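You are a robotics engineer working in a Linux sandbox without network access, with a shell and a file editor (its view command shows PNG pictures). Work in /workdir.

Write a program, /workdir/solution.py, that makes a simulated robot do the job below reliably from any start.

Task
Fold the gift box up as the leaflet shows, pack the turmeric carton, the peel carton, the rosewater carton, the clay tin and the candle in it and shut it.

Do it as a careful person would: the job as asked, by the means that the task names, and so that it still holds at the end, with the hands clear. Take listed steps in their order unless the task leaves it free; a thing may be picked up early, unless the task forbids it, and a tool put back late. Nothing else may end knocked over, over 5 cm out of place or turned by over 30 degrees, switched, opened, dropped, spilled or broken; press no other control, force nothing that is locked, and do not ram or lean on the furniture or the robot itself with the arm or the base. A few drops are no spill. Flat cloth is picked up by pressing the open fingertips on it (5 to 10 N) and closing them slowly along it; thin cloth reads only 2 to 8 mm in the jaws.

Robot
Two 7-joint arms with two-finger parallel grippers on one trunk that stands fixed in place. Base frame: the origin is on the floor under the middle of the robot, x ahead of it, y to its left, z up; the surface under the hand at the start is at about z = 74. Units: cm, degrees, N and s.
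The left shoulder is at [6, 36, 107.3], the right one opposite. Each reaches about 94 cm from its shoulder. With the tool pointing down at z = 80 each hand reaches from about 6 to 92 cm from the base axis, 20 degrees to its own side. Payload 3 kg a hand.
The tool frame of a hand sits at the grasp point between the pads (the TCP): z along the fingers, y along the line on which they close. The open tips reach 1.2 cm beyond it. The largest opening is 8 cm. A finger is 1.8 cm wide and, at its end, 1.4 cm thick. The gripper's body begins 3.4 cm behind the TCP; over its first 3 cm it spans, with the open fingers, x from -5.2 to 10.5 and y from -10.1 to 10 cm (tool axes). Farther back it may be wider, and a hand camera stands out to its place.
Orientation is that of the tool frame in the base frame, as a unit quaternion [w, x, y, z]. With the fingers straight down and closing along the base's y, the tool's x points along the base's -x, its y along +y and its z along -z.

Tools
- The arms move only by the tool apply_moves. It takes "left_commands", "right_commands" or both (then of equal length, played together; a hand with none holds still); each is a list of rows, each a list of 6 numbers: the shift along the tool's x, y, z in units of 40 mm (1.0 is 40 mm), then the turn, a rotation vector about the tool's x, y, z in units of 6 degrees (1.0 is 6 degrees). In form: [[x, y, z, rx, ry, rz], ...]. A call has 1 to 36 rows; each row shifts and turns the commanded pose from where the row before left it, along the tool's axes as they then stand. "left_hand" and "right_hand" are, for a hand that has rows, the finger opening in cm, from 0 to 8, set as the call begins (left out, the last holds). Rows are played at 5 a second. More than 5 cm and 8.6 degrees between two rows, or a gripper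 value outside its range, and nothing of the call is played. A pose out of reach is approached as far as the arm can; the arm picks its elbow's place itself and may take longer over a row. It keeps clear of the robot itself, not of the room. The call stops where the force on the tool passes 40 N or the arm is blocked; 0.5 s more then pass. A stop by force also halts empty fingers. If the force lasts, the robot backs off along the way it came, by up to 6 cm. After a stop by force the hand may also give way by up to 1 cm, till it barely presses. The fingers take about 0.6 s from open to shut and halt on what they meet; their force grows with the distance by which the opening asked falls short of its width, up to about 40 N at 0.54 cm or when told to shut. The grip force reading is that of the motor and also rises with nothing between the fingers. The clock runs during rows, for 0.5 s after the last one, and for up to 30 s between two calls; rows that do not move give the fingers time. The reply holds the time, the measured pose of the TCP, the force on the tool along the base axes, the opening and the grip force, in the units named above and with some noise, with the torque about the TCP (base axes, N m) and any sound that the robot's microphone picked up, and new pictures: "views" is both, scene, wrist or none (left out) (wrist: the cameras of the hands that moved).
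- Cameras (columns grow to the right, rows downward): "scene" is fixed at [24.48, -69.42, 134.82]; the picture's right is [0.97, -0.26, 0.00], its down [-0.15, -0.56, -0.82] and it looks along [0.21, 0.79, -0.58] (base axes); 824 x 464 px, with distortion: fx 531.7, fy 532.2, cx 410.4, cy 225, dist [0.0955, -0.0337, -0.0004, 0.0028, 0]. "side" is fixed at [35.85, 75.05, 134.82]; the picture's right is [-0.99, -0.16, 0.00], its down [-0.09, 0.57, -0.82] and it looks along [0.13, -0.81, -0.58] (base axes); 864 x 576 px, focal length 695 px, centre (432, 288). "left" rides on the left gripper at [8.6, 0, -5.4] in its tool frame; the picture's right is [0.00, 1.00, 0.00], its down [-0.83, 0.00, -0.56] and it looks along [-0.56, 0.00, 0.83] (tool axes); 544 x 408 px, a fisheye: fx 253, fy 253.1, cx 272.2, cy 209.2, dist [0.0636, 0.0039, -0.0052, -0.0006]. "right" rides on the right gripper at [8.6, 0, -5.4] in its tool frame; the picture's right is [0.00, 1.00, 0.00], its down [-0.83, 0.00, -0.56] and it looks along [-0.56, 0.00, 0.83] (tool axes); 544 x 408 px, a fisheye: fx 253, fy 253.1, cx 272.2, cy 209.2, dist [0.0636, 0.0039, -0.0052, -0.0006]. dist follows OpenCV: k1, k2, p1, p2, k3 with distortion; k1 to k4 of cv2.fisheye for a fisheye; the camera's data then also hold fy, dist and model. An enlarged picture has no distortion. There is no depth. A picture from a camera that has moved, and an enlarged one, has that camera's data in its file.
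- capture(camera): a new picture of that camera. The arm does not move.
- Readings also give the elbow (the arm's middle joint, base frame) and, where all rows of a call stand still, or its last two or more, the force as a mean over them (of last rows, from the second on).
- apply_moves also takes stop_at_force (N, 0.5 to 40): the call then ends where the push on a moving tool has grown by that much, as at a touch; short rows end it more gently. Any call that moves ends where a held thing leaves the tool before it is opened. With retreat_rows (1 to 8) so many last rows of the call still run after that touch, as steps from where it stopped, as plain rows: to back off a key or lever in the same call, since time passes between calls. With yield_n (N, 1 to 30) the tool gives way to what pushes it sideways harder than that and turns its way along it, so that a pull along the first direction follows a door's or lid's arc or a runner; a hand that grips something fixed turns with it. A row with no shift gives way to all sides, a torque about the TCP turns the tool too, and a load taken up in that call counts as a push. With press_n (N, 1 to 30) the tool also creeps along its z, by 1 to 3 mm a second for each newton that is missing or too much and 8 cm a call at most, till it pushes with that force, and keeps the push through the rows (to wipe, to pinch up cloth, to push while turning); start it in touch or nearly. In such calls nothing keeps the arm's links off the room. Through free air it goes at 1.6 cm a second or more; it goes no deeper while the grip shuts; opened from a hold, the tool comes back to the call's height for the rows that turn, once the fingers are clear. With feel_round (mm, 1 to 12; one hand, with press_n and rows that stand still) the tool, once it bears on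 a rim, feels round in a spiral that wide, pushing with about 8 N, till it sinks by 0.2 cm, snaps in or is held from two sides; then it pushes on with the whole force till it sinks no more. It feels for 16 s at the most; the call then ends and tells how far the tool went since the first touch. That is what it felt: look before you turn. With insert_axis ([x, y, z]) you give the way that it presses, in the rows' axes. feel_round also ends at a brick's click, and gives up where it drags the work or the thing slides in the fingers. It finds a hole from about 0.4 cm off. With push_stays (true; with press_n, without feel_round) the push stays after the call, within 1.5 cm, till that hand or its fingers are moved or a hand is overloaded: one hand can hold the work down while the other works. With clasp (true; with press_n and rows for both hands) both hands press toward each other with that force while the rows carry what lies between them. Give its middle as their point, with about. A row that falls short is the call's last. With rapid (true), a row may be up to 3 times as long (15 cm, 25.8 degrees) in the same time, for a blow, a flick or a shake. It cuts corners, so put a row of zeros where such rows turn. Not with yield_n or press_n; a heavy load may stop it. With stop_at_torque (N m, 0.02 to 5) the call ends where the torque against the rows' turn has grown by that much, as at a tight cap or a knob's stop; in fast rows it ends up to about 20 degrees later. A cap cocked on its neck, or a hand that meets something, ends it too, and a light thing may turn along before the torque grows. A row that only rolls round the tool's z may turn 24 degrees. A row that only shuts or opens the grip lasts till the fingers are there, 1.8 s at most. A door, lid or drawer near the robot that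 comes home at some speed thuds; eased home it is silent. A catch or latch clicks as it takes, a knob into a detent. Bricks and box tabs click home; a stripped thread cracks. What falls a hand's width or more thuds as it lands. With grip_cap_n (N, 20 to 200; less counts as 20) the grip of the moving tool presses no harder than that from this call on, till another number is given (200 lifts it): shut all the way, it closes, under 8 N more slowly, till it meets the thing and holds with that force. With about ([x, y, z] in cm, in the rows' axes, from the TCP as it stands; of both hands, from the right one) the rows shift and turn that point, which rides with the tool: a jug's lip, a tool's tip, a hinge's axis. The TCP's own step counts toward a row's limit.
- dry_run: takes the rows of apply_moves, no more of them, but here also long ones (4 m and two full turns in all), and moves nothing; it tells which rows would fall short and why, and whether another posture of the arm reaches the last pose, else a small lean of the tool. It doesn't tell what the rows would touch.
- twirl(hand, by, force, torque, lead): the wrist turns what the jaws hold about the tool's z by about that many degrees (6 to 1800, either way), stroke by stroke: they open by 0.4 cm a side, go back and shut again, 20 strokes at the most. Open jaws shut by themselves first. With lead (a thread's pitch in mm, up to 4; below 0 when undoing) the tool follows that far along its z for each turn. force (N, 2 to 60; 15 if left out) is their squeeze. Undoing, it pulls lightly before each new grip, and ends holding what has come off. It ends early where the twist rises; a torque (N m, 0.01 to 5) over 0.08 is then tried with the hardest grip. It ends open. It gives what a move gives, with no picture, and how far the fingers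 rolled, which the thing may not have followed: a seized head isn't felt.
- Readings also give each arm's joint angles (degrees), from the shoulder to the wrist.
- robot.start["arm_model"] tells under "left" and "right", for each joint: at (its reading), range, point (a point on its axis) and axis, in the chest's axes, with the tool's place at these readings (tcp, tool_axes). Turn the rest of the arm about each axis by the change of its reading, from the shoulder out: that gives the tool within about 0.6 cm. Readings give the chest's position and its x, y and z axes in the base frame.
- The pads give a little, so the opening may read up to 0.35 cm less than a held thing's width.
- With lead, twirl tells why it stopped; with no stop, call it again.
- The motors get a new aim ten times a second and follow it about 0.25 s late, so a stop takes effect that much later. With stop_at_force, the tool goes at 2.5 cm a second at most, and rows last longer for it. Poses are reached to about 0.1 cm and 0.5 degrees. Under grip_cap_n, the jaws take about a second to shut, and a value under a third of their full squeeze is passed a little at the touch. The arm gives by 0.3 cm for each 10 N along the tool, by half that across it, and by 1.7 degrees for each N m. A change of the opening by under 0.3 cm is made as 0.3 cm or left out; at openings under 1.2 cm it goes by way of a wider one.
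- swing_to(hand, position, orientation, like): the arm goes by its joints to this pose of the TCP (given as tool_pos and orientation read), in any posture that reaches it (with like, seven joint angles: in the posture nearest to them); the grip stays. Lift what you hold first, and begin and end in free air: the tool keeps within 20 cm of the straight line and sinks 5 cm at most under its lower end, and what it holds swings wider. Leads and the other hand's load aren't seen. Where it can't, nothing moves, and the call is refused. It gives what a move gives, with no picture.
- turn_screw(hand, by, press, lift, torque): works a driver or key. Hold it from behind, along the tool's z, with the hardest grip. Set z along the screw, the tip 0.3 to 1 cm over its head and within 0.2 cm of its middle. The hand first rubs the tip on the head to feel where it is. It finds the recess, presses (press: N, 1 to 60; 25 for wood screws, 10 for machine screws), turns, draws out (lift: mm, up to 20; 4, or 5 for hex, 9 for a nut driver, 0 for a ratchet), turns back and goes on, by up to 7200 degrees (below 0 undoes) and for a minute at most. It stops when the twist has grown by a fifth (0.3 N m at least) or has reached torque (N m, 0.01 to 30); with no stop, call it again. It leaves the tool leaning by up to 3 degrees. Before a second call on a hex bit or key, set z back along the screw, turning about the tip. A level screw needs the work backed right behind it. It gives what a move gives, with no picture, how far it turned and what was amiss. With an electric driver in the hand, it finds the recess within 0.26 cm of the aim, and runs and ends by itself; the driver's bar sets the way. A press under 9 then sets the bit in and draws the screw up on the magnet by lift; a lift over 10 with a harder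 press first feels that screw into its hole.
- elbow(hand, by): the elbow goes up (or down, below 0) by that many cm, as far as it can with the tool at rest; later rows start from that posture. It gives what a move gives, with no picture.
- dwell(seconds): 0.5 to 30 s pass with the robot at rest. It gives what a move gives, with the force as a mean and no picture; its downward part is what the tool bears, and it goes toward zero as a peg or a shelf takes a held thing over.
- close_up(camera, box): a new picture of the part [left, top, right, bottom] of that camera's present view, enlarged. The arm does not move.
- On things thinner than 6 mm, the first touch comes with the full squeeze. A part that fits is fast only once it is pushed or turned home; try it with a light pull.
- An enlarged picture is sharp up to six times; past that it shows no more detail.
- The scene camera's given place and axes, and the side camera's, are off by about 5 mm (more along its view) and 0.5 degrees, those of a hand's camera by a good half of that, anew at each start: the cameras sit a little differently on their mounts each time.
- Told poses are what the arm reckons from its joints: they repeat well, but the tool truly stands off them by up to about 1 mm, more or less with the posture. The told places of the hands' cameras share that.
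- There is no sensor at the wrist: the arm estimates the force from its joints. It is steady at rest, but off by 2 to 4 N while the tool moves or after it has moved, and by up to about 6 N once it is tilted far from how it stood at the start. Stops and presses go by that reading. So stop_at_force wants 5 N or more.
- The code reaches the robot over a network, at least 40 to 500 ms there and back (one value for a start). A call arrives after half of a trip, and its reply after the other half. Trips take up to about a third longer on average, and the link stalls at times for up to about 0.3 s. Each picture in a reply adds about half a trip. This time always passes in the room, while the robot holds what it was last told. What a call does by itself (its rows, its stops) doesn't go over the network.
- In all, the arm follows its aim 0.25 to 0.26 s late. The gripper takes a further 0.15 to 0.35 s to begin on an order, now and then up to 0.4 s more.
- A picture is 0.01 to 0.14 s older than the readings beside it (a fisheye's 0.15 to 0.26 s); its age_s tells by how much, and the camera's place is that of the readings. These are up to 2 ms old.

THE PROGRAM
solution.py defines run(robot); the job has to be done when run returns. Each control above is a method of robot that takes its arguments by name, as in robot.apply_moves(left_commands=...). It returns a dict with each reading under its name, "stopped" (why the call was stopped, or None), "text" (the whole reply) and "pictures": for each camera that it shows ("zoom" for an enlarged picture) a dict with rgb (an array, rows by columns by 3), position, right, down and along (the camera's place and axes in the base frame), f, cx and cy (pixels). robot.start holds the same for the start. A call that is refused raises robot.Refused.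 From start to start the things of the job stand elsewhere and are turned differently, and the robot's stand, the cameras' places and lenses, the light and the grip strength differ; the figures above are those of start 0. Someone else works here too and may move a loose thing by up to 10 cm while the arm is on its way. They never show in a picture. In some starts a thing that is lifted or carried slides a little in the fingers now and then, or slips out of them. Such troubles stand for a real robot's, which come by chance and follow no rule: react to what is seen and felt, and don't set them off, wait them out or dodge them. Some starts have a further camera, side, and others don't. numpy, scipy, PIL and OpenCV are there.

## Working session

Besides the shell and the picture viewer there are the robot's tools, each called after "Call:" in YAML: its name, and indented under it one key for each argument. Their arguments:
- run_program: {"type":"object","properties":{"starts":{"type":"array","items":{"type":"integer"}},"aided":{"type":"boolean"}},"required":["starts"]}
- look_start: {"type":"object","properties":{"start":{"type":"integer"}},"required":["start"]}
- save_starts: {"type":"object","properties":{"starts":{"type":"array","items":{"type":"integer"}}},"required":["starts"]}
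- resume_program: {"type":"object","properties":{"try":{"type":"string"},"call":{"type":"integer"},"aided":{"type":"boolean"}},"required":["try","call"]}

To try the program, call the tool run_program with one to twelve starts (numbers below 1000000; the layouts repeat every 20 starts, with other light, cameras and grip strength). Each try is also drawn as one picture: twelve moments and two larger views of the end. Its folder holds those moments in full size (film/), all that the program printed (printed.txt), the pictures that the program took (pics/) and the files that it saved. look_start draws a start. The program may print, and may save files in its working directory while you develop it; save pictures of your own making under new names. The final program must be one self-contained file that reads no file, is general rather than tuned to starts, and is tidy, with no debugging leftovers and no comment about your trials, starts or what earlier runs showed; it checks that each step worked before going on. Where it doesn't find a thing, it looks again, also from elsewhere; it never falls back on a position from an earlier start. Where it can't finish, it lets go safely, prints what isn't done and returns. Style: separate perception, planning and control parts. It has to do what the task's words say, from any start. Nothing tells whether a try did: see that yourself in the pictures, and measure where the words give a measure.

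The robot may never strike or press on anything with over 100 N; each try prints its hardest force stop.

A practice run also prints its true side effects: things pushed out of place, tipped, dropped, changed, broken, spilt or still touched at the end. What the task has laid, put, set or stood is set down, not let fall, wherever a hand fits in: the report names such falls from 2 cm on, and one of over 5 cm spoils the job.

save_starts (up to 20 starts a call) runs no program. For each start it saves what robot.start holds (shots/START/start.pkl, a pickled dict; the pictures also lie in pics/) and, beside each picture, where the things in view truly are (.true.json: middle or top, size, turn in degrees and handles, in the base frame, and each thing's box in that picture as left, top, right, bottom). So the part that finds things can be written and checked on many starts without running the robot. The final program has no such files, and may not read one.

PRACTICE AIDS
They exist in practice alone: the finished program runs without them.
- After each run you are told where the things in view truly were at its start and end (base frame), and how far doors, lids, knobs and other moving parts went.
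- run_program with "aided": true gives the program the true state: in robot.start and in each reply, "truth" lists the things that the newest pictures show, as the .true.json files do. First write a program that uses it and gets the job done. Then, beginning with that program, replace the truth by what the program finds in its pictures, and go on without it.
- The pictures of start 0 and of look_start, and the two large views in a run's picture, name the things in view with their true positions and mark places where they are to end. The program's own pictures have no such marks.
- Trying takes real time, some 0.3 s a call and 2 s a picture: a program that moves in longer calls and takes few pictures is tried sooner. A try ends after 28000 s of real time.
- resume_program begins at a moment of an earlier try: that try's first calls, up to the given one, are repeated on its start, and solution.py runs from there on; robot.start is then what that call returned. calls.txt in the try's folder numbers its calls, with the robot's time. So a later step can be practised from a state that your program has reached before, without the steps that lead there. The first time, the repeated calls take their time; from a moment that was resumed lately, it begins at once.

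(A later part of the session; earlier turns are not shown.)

```bash
cd /workdir && ls && wc -l src/* && cat build.sh && cat src/a_head.py
```

```text
__pycache__
build.sh
dev
log.sh
mk.sh
mont.py
pics
rect0.py
runs
shots
solution.py
src
start0
v
  149 src/a_head.py
  378 src/b_see.py
  330 src/c_plan.py
   69 src/d_arms.py
  494 src/e_job.py
 1420 total
#!/bin/bash
# ./build.sh [extra files...]  -> solution.py
cd /workdir; cat src/a_head.py src/b_see.py src/c_plan.py src/d_arms.py src/e_job.py "$@" > solution.py; python3 -m py_compile solution.py
"""Fold a die-cut gift box, pack five things into it and shut it.

Lengths are in cm, angles in degrees, forces in N. The box frame has its origin
on the table under the middle of the box's floor, u toward the lid, v to the
left of that and z up. A side s is +1 for the left and -1 for the right.
"""
import math
from collections import namedtuple

import cv2
import numpy as np
from scipy import ndimage
from scipy.optimize import least_squares
from scipy.spatial.transform import Rotation

# ======================================================================= geometry

TABLE_Z = 74.0
HAND = {1: "left", -1: "right"}
U, V, UP = np.eye(3)


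class Failed(Exception):
    """A step did not work."""


def sin(deg):
    return math.sin(math.radians(deg))


def cos(deg):
    return math.cos(math.radians(deg))


def wrap(deg, period=360):
    return (deg + period / 2) % period - period / 2


def unit(vector):
    vector = np.asarray(vector, float)
    return vector / np.linalg.norm(vector)


def turn(axis, deg):
    """Rotation matrix about an axis."""
    return cv2.Rodrigues(unit(axis) * math.radians(deg))[0]


def rotation_vector(R):
    return np.degrees(Rotation.from_matrix(R).as_rotvec())


def axes(z, x):
    """Orientation with this z axis and the x axis nearest to x."""
    z = unit(z)
    x = unit(x - z * (x @ z))
    return np.column_stack([x, np.cross(z, x), z])


def lean(toward, deg):
    """Direction of fingers that point down while the wrist leans toward a side."""
    return -UP * cos(deg) - unit(toward) * sin(deg)


class Frame:
    """A place and heading on the table."""

    def __init__(self, x, y, heading, z=TABLE_Z):
        self.x, self.y, self.heading = x, y, wrap(heading)
        self.origin = np.array([x, y, z], float)
        self.R = turn(UP, heading)

    def world(self, points):
        return self.origin + np.asarray(points, float) @ self.R.T

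    def local(self, points):
        return (np.asarray(points, float) - self.origin) @ self.R

    def offset(self, other):
        """How far and by how many degrees another frame stands off this one."""
        return math.hypot(other.x - self.x, other.y - self.y), abs(wrap(other.heading - self.heading))

    def tool(self, point, fingers, closing, camera, spot=(0, 0, 1.2)):
        """Tool pose that puts a spot of the hand at a point of this frame.

        The fingers point along `fingers` and close along `closing`, the hand's
        camera stands on the side `camera`. The spot is measured from the TCP
        toward the camera, along `closing` and along the fingers.
        """
        z = unit(fingers)
        y = unit(closing - z * (closing @ z))
        x = np.cross(y, z)
        if x @ camera < 0:
            x = -x
        tcp = np.asarray(point, float) - spot[0] * x - spot[1] * y - spot[2] * z
        return self.world(tcp), axes(self.R @ z, self.R @ x)


# The blank. Each panel: name, parent, a point of its crease, the direction in
# which it lies from the crease when flat, and its outline (u, v) when flat.
CARD = 0.3
HALF_U, HALF_V = 7.4, 8.15
SIDE_HEIGHT, EAR_U = 4.82, 7.06
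BACK_HEIGHT, LID_LENGTH, FLAP_LENGTH = 4.8, 13.78, 4.0
WING_V, WING_WIDTH = 7.7, 4.05


def both_sides(half):
    return half + [(u, -v) for u, v in reversed(half)]


def side_panels(s):
    def on_side(outline):
        return [(u, s * v) for u, v in outline]

    name = HAND[s]
    return [
        (f"{name} side", "floor", (0, s * HALF_V), s * V,
         on_side([(-7.06, 8.15), (7.06, 8.15), (7.06, 12.97), (-7.06, 12.97)])),
        (f"{name} front ear", f"{name} side", (-EAR_U, 0), -U,
         on_side([(-7.06, 8.5), (-7.06, 12.77), (-11.0, 12.77), (-13.06, 11.77), (-13.06, 8.5)])),
        (f"{name} back ear", f"{name} side", (EAR_U, 0), U,
         on_side([(7.06, 8.5), (7.06, 12.77), (10.55, 12.77), (12.58, 11.77), (12.58, 8.5)])),
        (f"{name} wing", "lid", (0, s * WING_V), s * V,
         on_side([(12.7, 7.7), (13.2, 8.8), (14.0, 9.7), (15.1, 10.55), (17.2, 11.75), (23.8, 11.75), (25.3, 7.7)])),
    ]


PANELS = [
    ("floor", None, None, None, both_sides([(-7.4, 8.15), (7.4, 8.15)])),
    ("front wall", "floor", (-7.4, 0), -U, both_sides([(-12.26, 8.2), (-7.4, 8.2)])),
    ("wall top", "front wall", (-12.26, 0), -U, both_sides([(-12.85, 7.9), (-12.26, 7.9)])),
    ("inner wall", "wall top", (-12.85, 0), -U,
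     both_sides([(-17.45, 2.8), (-17.77, 3.1), (-17.77, 6.0), (-17.45, 6.3), (-17.45, 7.6), (-12.85, 7.9)])),
    ("back wall", "floor", (7.4, 0), U, both_sides([(7.4, 8.2), (12.2, 8.2)])),
    ("lid", "back wall", (12.2, 0), U, both_sides([(12.2, 7.8), (25.98, 7.8)])),
    ("flap", "lid", (25.98, 0), U, both_sides([(25.98, 7.3), (30.0, 6.1)])),
] + side_panels(1) + side_panels(-1)

# The things to pack, in their order. A slot is the place (u, v) in the box and
# the heading there of the thing's long side; the fingers close across that.
Thing = namedtuple("Thing", "name length width height round hue saturation slot")
THINGS = [
    Thing("turmeric carton", 5.4, 3.6, 1.8, False, (12, 34.5), (0.45, 1), (-2.75, 3.05, 0)),
    Thing("peel carton", 5.0, 3.4, 1.8, False, (72, 140), (0.2, 1), (3.3, 3.05, 0)),
    Thing("rosewater carton", 6.2, 2.4, 1.8, False, (315, 368), (0.14, 0.62), (0.6, -3.0, 90)),
    Thing("clay tin", 4.2, 4.2, 1.7, True, (0, 360), (0, 0.17), (-3.35, -2.9, 0)),
    Thing("candle", 3.7, 3.7, 1.6, True, (250, 305), (0.25, 1), (4.3, -2.9, 0)),
]
```

```bash
cd /workdir && cat src/b_see.py
```

```text
# ===================================================================== perception


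def white_balanced(rgb):
    """Take the camera's colour cast out, with the blue table as the reference."""
    red, green, blue = np.moveaxis(cv2.blur(rgb, (5, 5)), 2, 0)
    table = (blue > 1.12 * red) & (green > 1.03 * red) & (blue > 1.03 * green) & (blue > 40)
    if table.mean() < 0.03:
        return rgb
    gain = np.array([0.71, 0.85, 1.0]) / np.median(rgb[table], 0)
    return rgb * np.clip(gain / gain[1], 0.8, 1.25).astype(np.float32)


class View:
    """A picture of a hand camera, with what is known of the camera's place."""

    def __init__(self, hand, picture, mount_error):
        self.hand = hand
        self.told_position = np.array(picture["position"], float)
        self.told_axes = np.array([picture["right"], picture["down"], picture["along"]], float)
        self.focal = np.array([picture["f"], picture["fy"]])
        self.centre = np.array([picture["cx"], picture["cy"]])
        self.distortion = [*picture["dist"][::-1], 1]
        self.mount(mount_error)
        rgb = white_balanced(picture["rgb"].astype(np.float32))
        self.yellow = (rgb[..., 0] + rgb[..., 1]) / 2 - rgb[..., 2]
        self.hsv = cv2.cvtColor(cv2.GaussianBlur(rgb, (0, 0), 0.7) / 255, cv2.COLOR_RGB2HSV)
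        self.card = self.colour((34.5, 58), (0.5, 1))
        self.table = self.colour((185, 235), (0.17, 0.7))

    def colour(self, hues, saturations):
        hue, saturation, value = np.moveaxis(self.hsv, 2, 0)
        return (((hue - hues[0]) % 360 <= hues[1] - hues[0]) & (value > 0.07)
                & (saturation >= saturations[0]) & (saturation <= saturations[1]))

    def mount(self, error):
        """Take in the camera's shift and turn on its mount, in its own axes."""
        self.position = self.told_position + error[:3] @ self.told_axes
        self.axes = cv2.Rodrigues(np.radians(error[3:]))[0] @ self.told_axes

    def project(self, points):
        ray = (points - self.position) @ self.axes.T
        radius = np.hypot(ray[..., 0], ray[..., 1]) + 1e-9
        angle = np.arctan2(radius, ray[..., 2])
        bent = angle * np.polyval(self.distortion, np.minimum(angle, 1.4) ** 2)
        return self.centre + self.focal * ray[..., :2] * (bent / radius)[..., None]

    def ground(self, pixel, z):
        """Where the ray of a pixel meets the height z, or None if it runs too flat."""
        offset = (pixel - self.centre) / self.focal
        bent = angle = np.linalg.norm(offset) + 1e-9
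        for _ in range(5):
            angle = bent / np.polyval(self.distortion, angle**2)
        ray = np.array([*(offset / bent * math.sin(angle)), math.cos(angle)]) @ self.axes
        return self.position + ray * (z - self.position[2]) / ray[2] if ray[2] < -0.3 else None

    @staticmethod
    def sample(layer, pixels):
        """Values of a picture-sized array at pixels, zero outside of it."""
        values = ndimage.map_coordinates(layer.astype(np.float32), pixels.reshape(-1, 2).T[::-1], order=1)
        return values.reshape(pixels.shape[:-1])


class Blank:
    """Jointed model of the box. A state maps x, y, heading and each crease to its value."""

    CREASES = [panel[0] for panel in PANELS[1:]]

    def __init__(self, spacing=0.45, face_spacing=1.6):
        points, tangents, self.rings, self.spans = [], [], [], {}
        for name, _, _, _, outline in PANELS:
            first, corners = len(points), np.array(outline, np.float32)
            ring, along = [], []
            for a, b in zip(corners, np.roll(corners, -1, 0)):
                count = max(1, round(np.linalg.norm(b - a) / spacing))
                ring += [a] + [a + (b - a) * (k + 0.5) / count for k in range(count)]
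                along += [(0, 0)] + [unit(b - a)] * count
            for z in (0, CARD):
                self.rings.append(np.arange(len(ring)) + len(points))
                points += [(*p, z) for p in ring]
                tangents += [(*t, 0) for t in along]
            us, vs = (np.arange(low + face_spacing / 2, high, face_spacing)
                      for low, high in zip(corners.min(0), corners.max(0)))
            face = [(u, v, CARD / 2) for u in us for v in vs
                    if cv2.pointPolygonTest(corners, (float(u), float(v)), False) > 0]
            points += face
            tangents += [(0, 0, 0)] * len(face)
            self.spans[name] = slice(first, len(points))
        self.flat, self.tangents = np.array(points, float), np.array(tangents, float)
        self.on_edge = self.tangents.any(1)
        self.on_face = self.flat[:, 2] == CARD / 2

    @classmethod
    def flat_state(cls, frame):
        return {"x": frame.x, "y": frame.y, "heading": frame.heading, **dict.fromkeys(cls.CREASES, 0.0)}

    def points(self, state, flat=None):
        """The model's points in the base frame."""
        flat = self.flat if flat is None else flat
        result = np.empty_like(flat)
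        placed = {"floor": (turn(UP, state["heading"]), np.array([state["x"], state["y"], TABLE_Z]))}
        for name, parent, crease, outward, _ in PANELS[1:]:
            R, shift = placed[parent]
            fold, pivot = turn((outward[1], -outward[0], 0), state[name]), np.array([*crease, CARD / 2])
            placed[name] = R @ fold, shift + R @ (pivot - fold @ pivot)
        for name, (R, shift) in placed.items():
            result[self.spans[name]] = flat[self.spans[name]] @ R.T + shift
        return result

    def cover(self, view, pixels, scale=1):
        """Mask of where the model stands in a view."""
        mask = np.zeros(np.array(view.card.shape) * scale, np.uint8)
        fixed = np.round(((pixels + 0.5) * scale - 0.5) * 16).astype(np.int32)
        for low, high in zip(self.rings[::2], self.rings[1::2]):
            rim = np.stack([fixed[low], fixed[high], np.roll(fixed[high], 1, 0), np.roll(fixed[low], 1, 0)], 1)
            for quad in rim:
                cv2.fillConvexPoly(mask, quad, 1, shift=4)
            cv2.fillPoly(mask, [fixed[high]], 1, shift=4)
        return mask

    def outline(self, view, state):
        """Model points on the silhouette: their numbers, pixels and outward normals."""
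        pixels = view.project(self.points(state))
        along = view.project(self.points(state, self.flat + 0.1 * self.tangents)) - pixels
        length = np.linalg.norm(along, axis=1)
        normals = along[:, ::-1] * (1, -1) / np.maximum(length, 1e-9)[:, None]
        mask = self.cover(view, pixels, 3)

        def covered(reaches):
            rays = pixels[:, None] + normals[:, None] * reaches[:, None]
            return view.sample(mask, (rays + 0.5) * 3 - 0.5).max(1) > 0.5

        ahead, behind = covered(np.array([0.6, 2, 3.5])), covered(np.array([-0.6, -2, -3.5]))
        normals[ahead] *= -1
        inside = np.all((pixels > 3) & (pixels < np.array(view.card.shape[::-1]) - 4), 1)
        keep = np.flatnonzero((ahead != behind) & inside & self.on_edge & (length > 0.08))
        return keep, pixels[keep], normals[keep]

    def misfit(self, views, state):
        """Share of the silhouette that the pictures contradict."""
        wrong, seen = 0, 1
        for view in views:
            mask = self.cover(view, view.project(self.points(state)))
            labels, _ = ndimage.label(view.card)
            joined = view.card & np.isin(labels, labels[mask > 0])
            wrong += np.sum(view.table & (cv2.erode(mask, np.ones((5, 5))) > 0))
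            wrong += np.sum(joined & (cv2.dilate(mask, np.ones((3, 3))) == 0))
            seen += np.sum(view.card & (mask > 0))
        return wrong / seen if seen > 500 else np.inf

    def likely_places(self, views, state, xs, ys, headings, count):
        """The states, among these places of the box, that cover most card and least table."""
        shape = self.points({**state, "x": 0, "y": 0, "heading": 0})[self.on_face][::3]
        shifts = np.array([(x, y, 0) for x in xs for y in ys], float)
        found = []
        for heading in headings:
            points = shape @ turn(UP, heading).T + shifts[:, None]
            score = sum(view.sample(view.card * 1.0 - view.table, view.project(points)).sum(1) for view in views)
            x, y, _ = shifts[score.argmax()]
            found.append((score.max(), {**state, "x": x, "y": y, "heading": heading}))
        return [place for _, place in sorted(found, key=lambda entry: -entry[0])[:count]]


def find_edges(view, pixels, normals, reach):
    """How far along each normal the card gives way to the table (nan where it doesn't)."""
    steps = np.arange(-reach - 3, reach + 3.1, 0.5)
    rays = pixels[:, None] + normals[:, None] * steps[:, None]
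    yellow, card, table = (view.sample(layer, rays) for layer in (view.yellow, view.card, view.table))
    middle = (yellow[:, :-12] + yellow[:, 12:]) / 2
    before, after = yellow[:, 6:-6], yellow[:, 7:-5]
    crossing = (before >= middle) & (after < middle) & (card[:, :-12] > 0.6) & (table[:, 12:] > 0.6)
    place = steps[6:-6] + 0.5 * (before - middle) / np.maximum(before - after, 1e-6)
    place = np.where(crossing, place, np.inf)
    nearest = np.take_along_axis(place, np.abs(place).argmin(1)[:, None], 1)[:, 0]
    return np.where(np.isfinite(nearest), nearest, np.nan)


class Fitter:
    """Fits the box, and if asked the cameras' mounts, to its silhouettes on the table."""

    MOUNT_SPREAD = np.array([0.3, 0.3, 0.3, 0.35, 0.35, 0.35])
    PIXEL_SPREAD = 1.5

    def __init__(self):
        self.blank = Blank()
        self.mounts = {hand: np.zeros(6) for hand in HAND.values()}

    def fit(self, views, state, spread, reaches=(14, 8, 4, 3, 2), calibrate=False):
        """Refine the values of a state that spread names, each known to about that much."""
        names = list(spread)
        hands = list(self.mounts) if calibrate else []
        start = np.concatenate([[state[name] for name in names]] + [np.zeros(6) for _ in hands])
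        trust = 1.0 / np.concatenate([list(spread.values())] + [self.MOUNT_SPREAD for _ in hands]) ** 2

        def adopt(values):
            for k, hand in enumerate(hands):
                self.mounts[hand] = values[len(names) + 6 * k:][:6]
            for view in views:
                view.mount(self.mounts[view.hand])
            return {**state, **dict(zip(names, values))}

        def errors(values, matches):
            points = self.blank.points(adopt(values))
            return np.concatenate([((view.project(points[numbers]) - edges) * normals).sum(1)
                                   for view, numbers, edges, normals in matches])

        values = start
        for reach in reaches:
            matches = []
            for view in views:
                numbers, pixels, normals = self.blank.outline(view, adopt(values))
                gap = find_edges(view, pixels, normals, reach)
                found = np.isfinite(gap)
                matches.append((view, numbers[found], (pixels + normals * gap[:, None])[found], normals[found]))
            error = errors(values, matches)
            slope = np.column_stack([(errors(values + 0.01 * e, matches) - error) / 0.01
                                     for e in np.eye(len(values))])
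            step = np.zeros(len(values))
            for _ in range(4):
                weight = 1 / (1 + ((error + slope @ step) / (0.3 * reach)) ** 2) / self.PIXEL_SPREAD**2
                step = -np.linalg.solve(slope.T @ (slope * weight[:, None]) + np.diag(trust),
                                        slope.T @ (error * weight) + (values - start) * trust)
            values = values + step
        return adopt(values)


def thing_corners(thing, frame, top_only=False):
    """Points whose convex hull is the thing, standing at a frame."""
    if thing.round:
        ring = [(cos(a) * thing.width / 2, sin(a) * thing.width / 2) for a in range(0, 360, 15)]
    else:
        ring = [(a * thing.length / 2, b * thing.width / 2) for a in (-1, -0.5, 0, 0.5, 1) for b in (-1, 0, 1)]
    return frame.world([(u, v, z) for u, v in ring for z in (0, thing.height)[top_only:]])


def locate_thing(view, thing, base=TABLE_Z):
    """Frame of a thing that lies flat at the height base, or None if the view doesn't show it so."""
    directions = np.array([(cos(a), sin(a)) for a in range(0, 360, 15)]).T
    white = thing.saturation[0] == 0  # its shaded wall hardly differs from the table
    mask = view.colour(thing.hue, thing.saturation).astype(np.uint8)
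    mask = cv2.morphologyEx(cv2.morphologyEx(mask, cv2.MORPH_OPEN, np.ones((3, 3))), cv2.MORPH_CLOSE, np.ones((3, 3)))
    count, labels, stats, centres = cv2.connectedComponentsWithStats(mask)
    found = []
    for label in range(1, count):
        area = stats[label, cv2.CC_STAT_AREA]
        middle = view.ground(centres[label], base + 0.7 * thing.height) if area > 60 else None
        if middle is None:
            continue
        expected = cv2.contourArea(cv2.convexHull(
            view.project(thing_corners(thing, Frame(*middle[:2], 0, base))).astype(np.float32)))
        if not 0.4 < area / expected < 1.8:
            continue
        blob = (labels == label).astype(np.uint8)
        around = cv2.dilate(blob, np.ones((13, 13))) > cv2.dilate(blob, np.ones((7, 7)))
        if np.mean((view.table | view.card)[around]) < 0.4:
            continue
        if white:
            value = view.hsv[..., 2]
            blob &= value > 0.72 * np.percentile(value[blob > 0], 85)
        extent = (np.argwhere(blob)[:, ::-1] @ directions).max(0)

        def errors(place):
            error = (view.project(thing_corners(thing, Frame(*place, base), white)) @ directions).max(0) - extent
            return error - np.clip(error.mean(), -0.5, 2)  # blurred edges shrink the blob all round

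        fit = min((least_squares(errors, [*middle[:2], heading], loss="soft_l1", x_scale=[1, 1, 20], max_nfev=15)
                   for heading in ([0] if thing.round else [0, 60, 120])), key=lambda result: result.cost)
        misfit = np.abs(fit.fun).mean() / math.sqrt(expected)
        if misfit < 0.05:
            found.append((misfit, Frame(*fit.x, base)))
    return min(found, key=lambda entry: entry[0])[1] if found else None


class Eyes:
    """What the hand cameras have shown of the box, the things and the table."""

    GRID = np.stack([*np.meshgrid(np.arange(18.0, 90), np.arange(-55.0, 56), indexing="ij"),
                     np.full((72, 111), TABLE_Z)], -1)
    PLACE_SPREAD = {"x": 2, "y": 2, "heading": 5}
    GOOD_FIT = 0.02

    def __init__(self, robot):
        self.robot = robot
        self.fitter = Fitter()
        self.blank = self.fitter.blank
        self.state = None
        self.things = {}
        self.bare = np.zeros(self.GRID.shape[:2], bool)
        self.stand = np.zeros((0, 3))

    @property
    def box(self):
        return Frame(self.state["x"], self.state["y"], self.state["heading"])

    def view(self, s):
        hand = HAND[s]
        return View(hand, self.robot.capture(camera=hand)["pictures"][hand], self.fitter.mounts[hand])

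    def best_fit(self, views, states, spread):
        fits = [self.fitter.fit(views, state, spread) for state in states]
        return min(((self.blank.misfit(views, state), state) for state in fits), key=lambda entry: entry[0])

    def find_blank(self, views):
        """Find the flat blank anywhere on the table and calibrate the cameras on it; tells whether it did."""
        places = self.blank.likely_places(views[:2], Blank.flat_state(Frame(0, 0, 0)), np.arange(26, 70, 2),
                                          np.arange(-30, 31, 2), np.arange(-180, 180, 8), 8)
        _, state = self.best_fit(views[:2], places, self.PLACE_SPREAD)
        state = self.fitter.fit(views, state, self.PLACE_SPREAD, (8, 4, 3, 2, 2, 2), calibrate=True)
        self.state = state if self.blank.misfit(views, state) < self.GOOD_FIT else None
        return self.state is not None

    def expect(self, frame):
        """Take note that the box has been moved to a frame."""
        self.state.update(x=frame.x, y=frame.y, heading=frame.heading)

    def follow_box(self, views, shapes=({},)):
        """Update the box. Shapes lists likely angles of the creases that may have changed, best first."""
        spread = {**self.PLACE_SPREAD, **{name: 25 for shape in shapes for name in shape}}
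        states = [{**self.state, **shape} for shape in shapes]
        misfit, state = self.best_fit(views, states[:1], spread)
        if misfit > self.GOOD_FIT / 5:
            misfit, state = self.best_fit(views, [state] + states[1:], spread)
        if misfit > self.GOOD_FIT:
            near = np.arange(-13, 13.1, 1.3)
            places = [place for old in states for place in self.blank.likely_places(
                views, old, old["x"] + near, old["y"] + near, old["heading"] + np.arange(-42, 43, 6), 2)]
            misfit, state = self.best_fit(views, [state] + places, spread)
        if misfit > 3 * self.GOOD_FIT:
            raise Failed("the box does not look as it should")
        self.state = state

    def box_stayed(self, view):
        """Whether a close view shows the box where it is thought to be."""
        state = self.fitter.fit([view], self.state, {"x": 1, "y": 1, "heading": 2}, (12, 6, 3))
        seen = Frame(state["x"], state["y"], state["heading"])
        shift, twist = self.box.offset(seen)
        return self.blank.misfit([view], state) < 3 * self.GOOD_FIT and shift < 0.6 and twist < 2

    def find_thing(self, views, thing):
        """Update a thing's place from the nearest of the views that show it."""
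        found = []
        for view in views:
            place = locate_thing(view, thing)
            if place and np.all(np.abs(self.box.local(place.origin)[:2]) < (HALF_U, HALF_V)):
                place = locate_thing(view, thing, TABLE_Z + CARD)
            if place:
                found.append((np.linalg.norm(place.origin - view.position), place))
        if found:
            self.things[thing] = min(found, key=lambda entry: entry[0])[1]
        return bool(found)

    def map_table(self, views):
        """Note where the table is bare, and take what stands at its far end for a leaning board."""
        for view in views:
            self.bare |= view.sample(view.table, view.project(self.GRID)) > 0.5
        loose = np.vstack([self.blank.points(self.state)] + [thing_corners(*entry) for entry in self.things.items()])
        top = ndimage.binary_closing(self.bare | (self.distances(loose) < 1.2), iterations=2, border_value=1)
        taken = ~top & (self.GRID[..., 0] > 64)
        height = 1.55 * ndimage.distance_transform_edt(taken)
        self.stand = (self.GRID + height[..., None] * UP)[taken & (height < 28)]

    @classmethod
    def distances(cls, points):
        """For each cell of the grid, how far it lies from the nearest of these points, seen from above."""
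        free = np.ones(cls.GRID.shape[:2], bool)
        cells = np.clip(np.round(points[:, :2] - cls.GRID[0, 0, :2]).astype(int), 0, np.array(free.shape) - 1)
        free[cells[:, 0], cells[:, 1]] = False
        return ndimage.distance_transform_edt(free)

    def obstacles(self, without=None):
        """Points on everything known to stand on the table."""
        points = [self.stand] + [thing_corners(*entry) for entry in self.things.items() if entry[0] != without]
        if self.state:
            box = self.blank.points(self.state)
            points.append(box[box[:, 2] > TABLE_Z + 0.5][::2])
        return np.vstack(points)
```

```bash
cd /workdir && cat src/c_plan.py src/d_arms.py
```

```text
# ======================================================================= planning
# A pose is a pair of TCP position and orientation matrix; a path is a list of poses.

BASE = Frame(0, 0, 0)
FOLDING_PLACE = Frame(40, -1.5, -6)  # both hands reach all round the flat blank
LID_PLACE = Frame(35, -1, -6)  # the far end of the lid is within reach
CLOSING_PLACE = Frame(45, 2, -18)  # the left hand can brace while the right one shuts
GRIP_HEIGHT = 0.65  # of the fingertips above a thing's foot, so that the palm clears the walls


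def shifted(pose, shift):
    return pose[0] + shift, pose[1]


def backed_off(pose, distance):
    return shifted(pose, -distance * pose[1][:, 2])


def turned(pose, about, axis, deg):
    R = turn(axis, deg)
    return about + R @ (pose[0] - about), R @ pose[1]


def between(a, b, step):
    """Evenly spaced points from a (left out) to b."""
    a, b = np.array(a, float), np.array(b, float)
    return list(np.linspace(a, b, max(1, math.ceil(np.linalg.norm(b - a) / step)) + 1)[1:])


def hand_boxes(opening):
    """The hand as boxes (x, y, z from and to) in the tool frame."""
    half = opening / 2
    return np.array([
        [-1.9, 1.9, -10.1, 10.1, -8, -3.4], [-4.2, 4.2, -10.1, 10.1, -15, -8], [-5, 5, -5, 5, -30, -15],
        [-5.2, -1.9, -1.6, 1.6, -8.2, -4.6], [7.6, 11, -1.3, 1.3, -8.4, -5], [2, 8, -0.5, 0.5, -9.8, -6.8],
        [-0.9, 0.9, half, half + 1.4, -0.6, 1.2], [-0.9, 0.9, -half - 1.4, -half, -0.6, 1.2],
        [-1.1, 1.1, half, half + 2.6, -3.4, -0.6], [-1.1, 1.1, -half - 2.6, -half, -3.4, -0.6]])


def clearance(pose, boxes, points):
    """Least distance between boxes that ride on the tool and points."""
    local = (points - pose[0]) @ pose[1]
    gaps = np.maximum(np.maximum(boxes[:, ::2] - local[:, None], local[:, None] - boxes[:, 1::2]), 0)
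    return math.sqrt((gaps**2).sum(2).min(initial=1e4))


def wrist_heading(s, R):
    """Where the hand's camera stands: 0 toward the robot, 90 outward, 180 away from it."""
    x = Rotation.align_vectors([-UP], [R[:, 2]])[0].apply(R[:, 0])
    return wrap(math.degrees(math.atan2(s * x[1], -x[0])) - 90) + 90


def camera_side(s, heading):
    return np.array([-cos(heading), s * sin(heading), 0])


def blend(s, first, last, share):
    """Orientation between two others, turning the way that the wrist can."""
    heading = wrist_heading(s, first) * (1 - share) + wrist_heading(s, last) * share
    fingers = first[:, 2] * (1 - share) + last[:, 2] * share
    return Rotation.align_vectors([unit(fingers)], [-UP])[0].as_matrix() @ axes(-UP, camera_side(s, heading))


def route(s, start, goal, boxes, obstacles, lowest=9):
    """Path that goes up, across at the least height that clears the obstacles, and down."""
    twist = abs(wrist_heading(s, start[1]) - wrist_heading(s, goal[1]))
    count = max(1, math.ceil(twist / 8), math.ceil(np.linalg.norm(goal[0][:2] - start[0][:2]) / 4))
    shares = np.linspace(0, 1, count + 1)
    orientations = [start[1]] + [blend(s, start[1], goal[1], share) for share in shares[1:-1]] + [goal[1]]
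    for height in np.arange(lowest, 30, 2.5):
        ends = [np.array([*pose[0][:2], max(pose[0][2], TABLE_Z + height)]) for pose in (start, goal)]
        across = [(ends[0] + (ends[1] - ends[0]) * share, R) for share, R in zip(shares, orientations)]
        if all(clearance(pose, boxes, obstacles) > 1.0 for pose in across):
            break
    return across + [goal]


def viewpoint(s, x, y, height, heading=90, tilt=0):
    """Pose from which a hand's camera looks down and toward the fingers' side."""
    camera = camera_side(s, heading)
    return BASE.tool((x, y, height), lean(camera, tilt), np.cross(camera, UP), camera, (0, 0, 0))


def box_viewpoint(box, s, u=4):
    return box.tool((u, s * 16, 23), lean(s * V, 12), U, s * V, (0, 0, 0))


# ---- moving the blank and the things


def blank_way(box, goal):
    """Frames that shift the flat blank's middle to its new place and then turn it there."""
    middle, twist = np.array([6.0, 0, 0]), wrap(goal.heading - box.heading)
    steps = [(point, box.heading) for point in [box.world(middle)] + between(box.world(middle), goal.world(middle), 2)]
    steps += [(goal.world(middle), box.heading + part[0]) for part in between([0], [twist], 6)]
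    return [Frame(*(point - turn(UP, heading) @ middle)[:2], heading) for point, heading in steps]


def drag_path(s, way, depth=0.45):
    """Both open fingertips press on the blank's middle and take it along a way."""
    twist = wrap(way[-1].heading - way[0].heading)
    camera = camera_side(s, 75 + s * twist / 2) @ way[0].R
    return [frame.tool((6, 0, CARD - depth), -UP, np.cross(camera, UP), camera) for frame in way]


def work_area(blank, box):
    """Points of the table that the blank and the hands will need."""
    def patch(frame, us, vs):
        return frame.world([(u, v, 0) for u in np.arange(*us) for v in np.arange(*vs)])

    swept = [frame.world(blank.flat) for frame in blank_way(box, FOLDING_PLACE)] if box else []
    return np.vstack(swept + [patch(FOLDING_PLACE, (-20, 32), (-15, 15.5)), patch(LID_PLACE, (-9, 34), (-13, 13.5)),
                              patch(CLOSING_PLACE, (-9, 6), (-10, 10.5)), patch(CLOSING_PLACE, (6, 28), (-16, 16.5))])


def parking_place(thing, place, bare, work_distance, others):
    """The nearest roomy spot of bare table outside the work area, on the thing's own side."""
    x, y = Eyes.GRID[..., 0], Eyes.GRID[..., 1]
    edge = ndimage.distance_transform_edt(bare | (Eyes.distances(thing_corners(thing, place)) < 2.5))
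    neighbour = Eyes.distances(others)
    allowed = (x >= 28) & (x <= 62) & (np.abs(y) <= 42) & (y * side_of(place) > -4)
    for room in (1, 0.8, 0.6):
        fit = allowed & (work_distance >= 5.2 * room) & (edge >= 4.5 * room) & (neighbour >= 7.5 * room)
        if fit.any():
            cell = np.argmin(np.where(fit, np.hypot(x - place.x, y - place.y), np.inf))
            return Frame(x.flat[cell], y.flat[cell], 0)
    raise Failed(f"there is no free place for the {thing.name}")


def side_of(place):
    return 1 if place.y > 0 else -1


def grip_poses(s, place, headings, slack=0):
    """Poses that close the fingers across these headings of a frame, with the wrist in its range."""
    poses = [place.tool((0, 0, GRIP_HEIGHT), -UP, turn(UP, heading) @ V, way * turn(UP, heading) @ U)
             for heading in headings for way in (1, -1)]
    return [pose for pose in poses if -45 - slack <= wrist_heading(s, pose[1]) <= 215 + slack]


def best_grip(s, thing, place, obstacles, lengthwise=False):
    """The roomiest way to take a thing: its pose, the width gripped and the room that the hand has."""
    choices = [(pose, thing.width) for pose in grip_poses(s, place, headings=range(0, 180, 15) if thing.round else [0])]
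    if lengthwise and not thing.round:
        choices += [(pose, thing.length) for pose in grip_poses(s, place, headings=[90])]
    rated = [(pose, width, clearance(pose, hand_boxes(width + 1.4), obstacles)) for pose, width in choices]
    return max(rated, key=lambda entry: min(entry[2], 1.5) - abs(wrist_heading(s, entry[0][1]) - 45) / 300
               - 0.2 * (entry[1] - thing.width))


def slot_of(box, thing):
    u, v, heading = thing.slot
    return Frame(*box.world((u, v, 0))[:2], box.heading + heading, TABLE_Z + CARD)


# ---- folding


def finger_press(box, s, u, v, depth):
    """One finger of the open hand, leaning outward, presses on the flat card."""
    return box.tool((u, v, CARD - depth), lean(s * V, 15) - U * sin(5.5), -U, s * V, (0.9, -5.35, 1.2))


def fist_press(box, s, u, v, depth):
    """The shut fingers press on the flat card."""
    return box.tool((u, v, CARD - depth), lean(s * V, 10), U, s * V)


class Flap:
    """A side or a wing: a panel that lies flat, with its crease along u, and is folded inward."""

    OPENING = 6.5

    def __init__(self, box, s, u, v, width):
        self.box, self.out, self.width = box, s * V, width
        self.crease = np.array([u, s * v, 0.0])

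    def pad(self, reach, z, angle=0):
        """The pad of the outer finger at a distance from the crease."""
        tilt = math.degrees(0.33 / self.OPENING) + 8 * max(0, angle - 28) / 26
        return self.box.tool(self.crease + self.out * reach + UP * z, lean(self.out, tilt), self.out, -U,
                             (0, self.OPENING / 2, 1.2))

    def approach(self):
        """Down to the table beside the free edge, and in against that edge."""
        beside = self.width + 0.5
        return ([self.pad(beside, z) for z in (0.7, 0.3, 0.1, -0.05)]
                + [self.pad(*spot) for spot in between((beside, -0.05), (self.width - 0.3, -0.05), 0.13)])

    def stroke(self, top):
        """The pad drags the edge up by friction."""
        return [self.pad((self.width - np.interp(a, [0, 6, 25, 55], [0.3, 0.7, 0.7, 0.4])) * cos(a),
                         (self.width - 0.25) * sin(a), a) for a in np.arange(2, top + 0.1, 2)]

    def release(self, top):
        """Level off the edge, so that it isn't dragged down again."""
        z, beside = (self.width - 0.25) * sin(top), self.width + 0.6
        spots = between(((self.width - 0.7) * cos(top), z), (beside, z), 0.5) + [(beside, z)] * 2
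        return [self.pad(*spot) for spot in spots]

    def knuckle(self, reach, z):
        """The inner face of the shut fingers at a distance from the crease."""
        return self.box.tool(self.crease + self.out * reach + UP * z, lean(self.out, 10), U, self.out, (-0.9, 0, 1.2))

    def pushed_to(self, angle):
        radius = self.width - 1.15
        return self.knuckle(radius * cos(angle) + 0.15 * sin(angle),
                            0.15 + radius * sin(angle) - 0.15 * cos(angle) + 0.3 * np.clip((angle - 150) / 30, 0, 1))

    def scoop(self):
        """Under the lifted edge and up to the upright."""
        return [self.knuckle(self.width * cos(a) + 0.15 * sin(a) - 0.25, max(0.6, self.width * sin(a) - 0.9))
                for a in np.arange(20, 75, 7)]


def ear_pose(box, s, end, angle, wall=84, height=2.5):
    """The fingers astride an ear (end -1: front, +1: back) of a side that stands at the angle wall."""
    rise, inward = s * V * cos(wall) + UP * sin(wall), -s * V * sin(wall) + UP * cos(wall)
    along, across = end * U * cos(angle) + inward * sin(angle), inward * cos(angle) - end * U * sin(angle)
    point = np.array([end * EAR_U, s * HALF_V, CARD / 2]) + rise * height + along * (4.5 if end < 0 else 4.1)
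    return box.tool(point, -rise, across, -along)


def side_grip(box, s, angle, height):
    """The fingers astride a side, near its back end."""
    rise, inward = s * V * cos(angle) + UP * sin(angle), -s * V * sin(angle) + UP * cos(angle)
    return box.tool(np.array([4.3, s * HALF_V, CARD / 2]) + rise * height, -rise * cos(20) - U * sin(20), inward, U)


def front_grip(box, s, height):
    """The fingers astride the finished front wall."""
    return box.tool((-7.1, s * 1.0, height), lean(s * V, 18), U, s * V)


class FrontWall:
    """Poses for rolling the front wall over the ears; x and z count from its crease."""

    OPENING = 4.2

    def __init__(self, box, s):
        self.box, self.s = box, s

    def pose(self, x, z, tilt, along):
        return self.box.tool((x - HALF_U, self.s * 4.0, CARD / 2 + z), lean(-U, tilt), U, self.s * V, (0, along, 1.2))

    def push(self, x, z, opening=0.0):
        """The back of the leading finger at a point."""
        return self.pose(x, z, 15, opening / 2 + 1.35)

    def roll(self, angle):
        """The leading finger bends the inner wall over from the upright."""
        rise = 4.86 + 4.2 * cos(angle) + 0.15 * sin(angle) + 0.35 * np.clip((angle - 70) / 20, 0, 1)
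        return self.push(4.2 * sin(angle) - 0.15 * cos(angle), rise, self.OPENING)

    def clamp(self, z, opening, tilt=0):
        """The pad of the trailing finger on the wall's outside."""
        return self.pose(-0.15, z, tilt, -opening / 2)


class Lid:
    """Poses on the chain of back wall, lid and flap, whose creases stand at back, lid and flap degrees."""

    def __init__(self, box, s, v):
        self.box, self.s, self.v = box, s, s * v

    @staticmethod
    def along(angle):
        return np.array([cos(angle), sin(angle)])

    @staticmethod
    def outward(angle):
        return np.array([sin(angle), -cos(angle)])

    def creases(self, back, lid):
        """Where the lid's and the flap's creases lie, as (u, z)."""
        first = np.array([HALF_U, CARD / 2]) + BACK_HEIGHT * self.along(back)
        return first, first + LID_LENGTH * self.along(back + lid)

    def rear_pad(self, point, tilt):
        """The tip of the open hand's far pad at (u, z), the wrist leaning toward the lid's side."""
        return self.box.tool((point[0], self.v, point[1]), lean(U, tilt), U, self.s * V, (0, 4, 1.2))

    def behind(self, edge, tilt, depth):
        """The far pad reaches this deep past an edge."""
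        return self.rear_pad(edge - depth * np.array([sin(tilt), cos(tilt)]), tilt)

    def lift_by_flap(self, back, lid):
        angle = back + lid
        tilt = np.interp(angle, [10, 58, 85, 102], [16, 32, 25, 0])
        crease = self.creases(back, lid)[1] + 0.15 * self.outward(angle)
        if angle < 90 - tilt:
            return self.behind(crease + 3.92 * self.along(angle), tilt, np.interp(angle, [5, 58], [1.9, 1.1]))
        return self.rear_pad(crease + np.interp(angle, [58, 100], [2.8, 1.5]) * self.along(angle), tilt)

    def flap_grip(self, back, lid, flap, opening=0.0):
        """The fingers astride the flap; while they are open, the far pad bears on it."""
        angle = back + lid + flap
        point = self.creases(back, lid)[1] + 1.5 * self.along(angle) - max(0, opening / 2 - 0.15) * self.outward(angle)
        down = lean(U, 90 - angle)
        return self.box.tool((point[0], self.v, point[1]), down * cos(15) - self.s * V * sin(15),
                             np.cross(down, V), self.s * V)

    def on_lid(self, back, lid, radius, tilt):
        angle = back + lid
        return self.rear_pad(self.creases(back, lid)[0] + radius * self.along(angle) + 0.15 * self.outward(angle), tilt)

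    def swing(self, back, lid):
        """The far pad pushes the lid over from behind."""
        angle = back + lid
        tilt = np.interp(angle, [95, 125, 150], [22, 10, 0])
        if angle < 90 - tilt:
            return self.behind(self.creases(back, lid)[1] + 0.15 * self.outward(angle), tilt, 1.3)
        return self.on_lid(back, lid, np.interp(angle, [68, 100, 125], [12.48, 11.5, 9.5]), tilt)

    def tuck(self, back, angle, flap):
        """The far pad holds the lid at an angle to the table while the near one bends the flap in."""
        first, second = self.creases(back, angle - back)
        near = second + 2.3 * self.along(angle + flap) + 0.15 * self.outward(angle + flap)
        face = first + 0.15 * self.outward(angle)
        depth = (near - face) @ self.outward(angle)
        far = face + ((near - face) @ self.along(angle) - math.sqrt(64 - depth**2)) * self.along(angle)
        return self.rear_pad(far, math.degrees(math.asin((near[1] - far[1]) / 8)))


def brace_pose(box, s, depth):
    """One finger, leaning well outward, presses on the top edge of a side."""
    return box.tool((-4.5, s * 8.3, 5.0 - depth), lean(s * V, 28) + U * sin(12), U * cos(5) - s * V * sin(5), s * V,
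                    (-0.5, 4, 1.2))


# ======================================================================== control


class Arms:
    """Plays paths on the two arms and keeps their readings."""

    def __init__(self, robot):
        self.robot, self.reading = robot, robot.start
        self.aim = {s: self.pose(s) for s in HAND}

    def pose(self, s):
        w, x, y, z = self.reading[HAND[s] + "_orientation"]
        return np.array(self.reading[HAND[s] + "_tool_pos"], float), Rotation.from_quat([x, y, z, w]).as_matrix()

    def opening(self, s):
        return self.reading[HAND[s] + "_opening"]

    def give(self, s):
        """How far the tool has given way from its aim."""
        return self.pose(s)[0] - self.aim[s][0]

    def divide(self, paths, step, twist):
        """Cut the hands' paths into equally many rows that are no longer than step and twist."""
        rows = {s: [self.aim[s]] for s in paths}
        for k in range(max(map(len, paths.values()))):
            legs = {}
            for s, path in paths.items():
                (start, first), (end, last) = rows[s][-1], path[min(k, len(path) - 1)]
                legs[s] = start, end - start, first, rotation_vector(first.T @ last)
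            count = max(math.ceil(max(np.linalg.norm(shift) / step, np.linalg.norm(spin) / twist, 1) - 1e-6)
                        for _, shift, _, spin in legs.values())
            for s, (start, shift, first, spin) in legs.items():
                rows[s] += [(start + shift * share, first @ cv2.Rodrigues(np.radians(spin * share))[0])
                            for share in np.arange(1, count + 1) / count]
        return {s: poses[1:] for s, poses in rows.items()}

    def move_both(self, paths, openings=(), step=3.0, twist=7.0, rest=0, feeling=False, **options):
        """Play paths together. A stop is a failure, unless feeling for it; then it is returned."""
        poses = {s: rows + [rows[-1]] * rest for s, rows in self.divide(paths, step, twist).items()}
        fingers = {HAND[s] + "_hand": float(np.clip(opening, 0, 8)) for s, opening in dict(openings).items()}
        for first in range(0, max(map(len, poses.values())), 36):
            commands = {}
            for s in poses:
                part = [self.aim[s]] + poses[s][first:first + 36]
                commands[HAND[s] + "_commands"] = [
                    [*((b[0] - a[0]) @ a[1] / 4).tolist(), *(rotation_vector(a[1].T @ b[1]) / 6).tolist()]
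                    for a, b in zip(part, part[1:])]
                self.aim[s] = part[-1]
            self.reading = self.robot.apply_moves(**commands, **fingers, **options)
            fingers = {}
            if self.reading["stopped"]:
                self.aim = {s: self.pose(s) for s in HAND}
                if not feeling:
                    raise Failed(f"a move was stopped ({self.reading['stopped']})")
                return self.reading["stopped"]
        return None

    def move(self, s, path, opening=None, **options):
        return self.move_both({s: path}, {} if opening is None else {s: opening}, **options)

    def grip(self, s, force=200):
        """Shut the fingers where they are; returns the width of what they hold."""
        self.move(s, [self.aim[s]], 0, rest=6, grip_cap_n=force)
        return self.opening(s)

    def wait(self, seconds):
        self.reading = self.robot.dwell(seconds=seconds)
```

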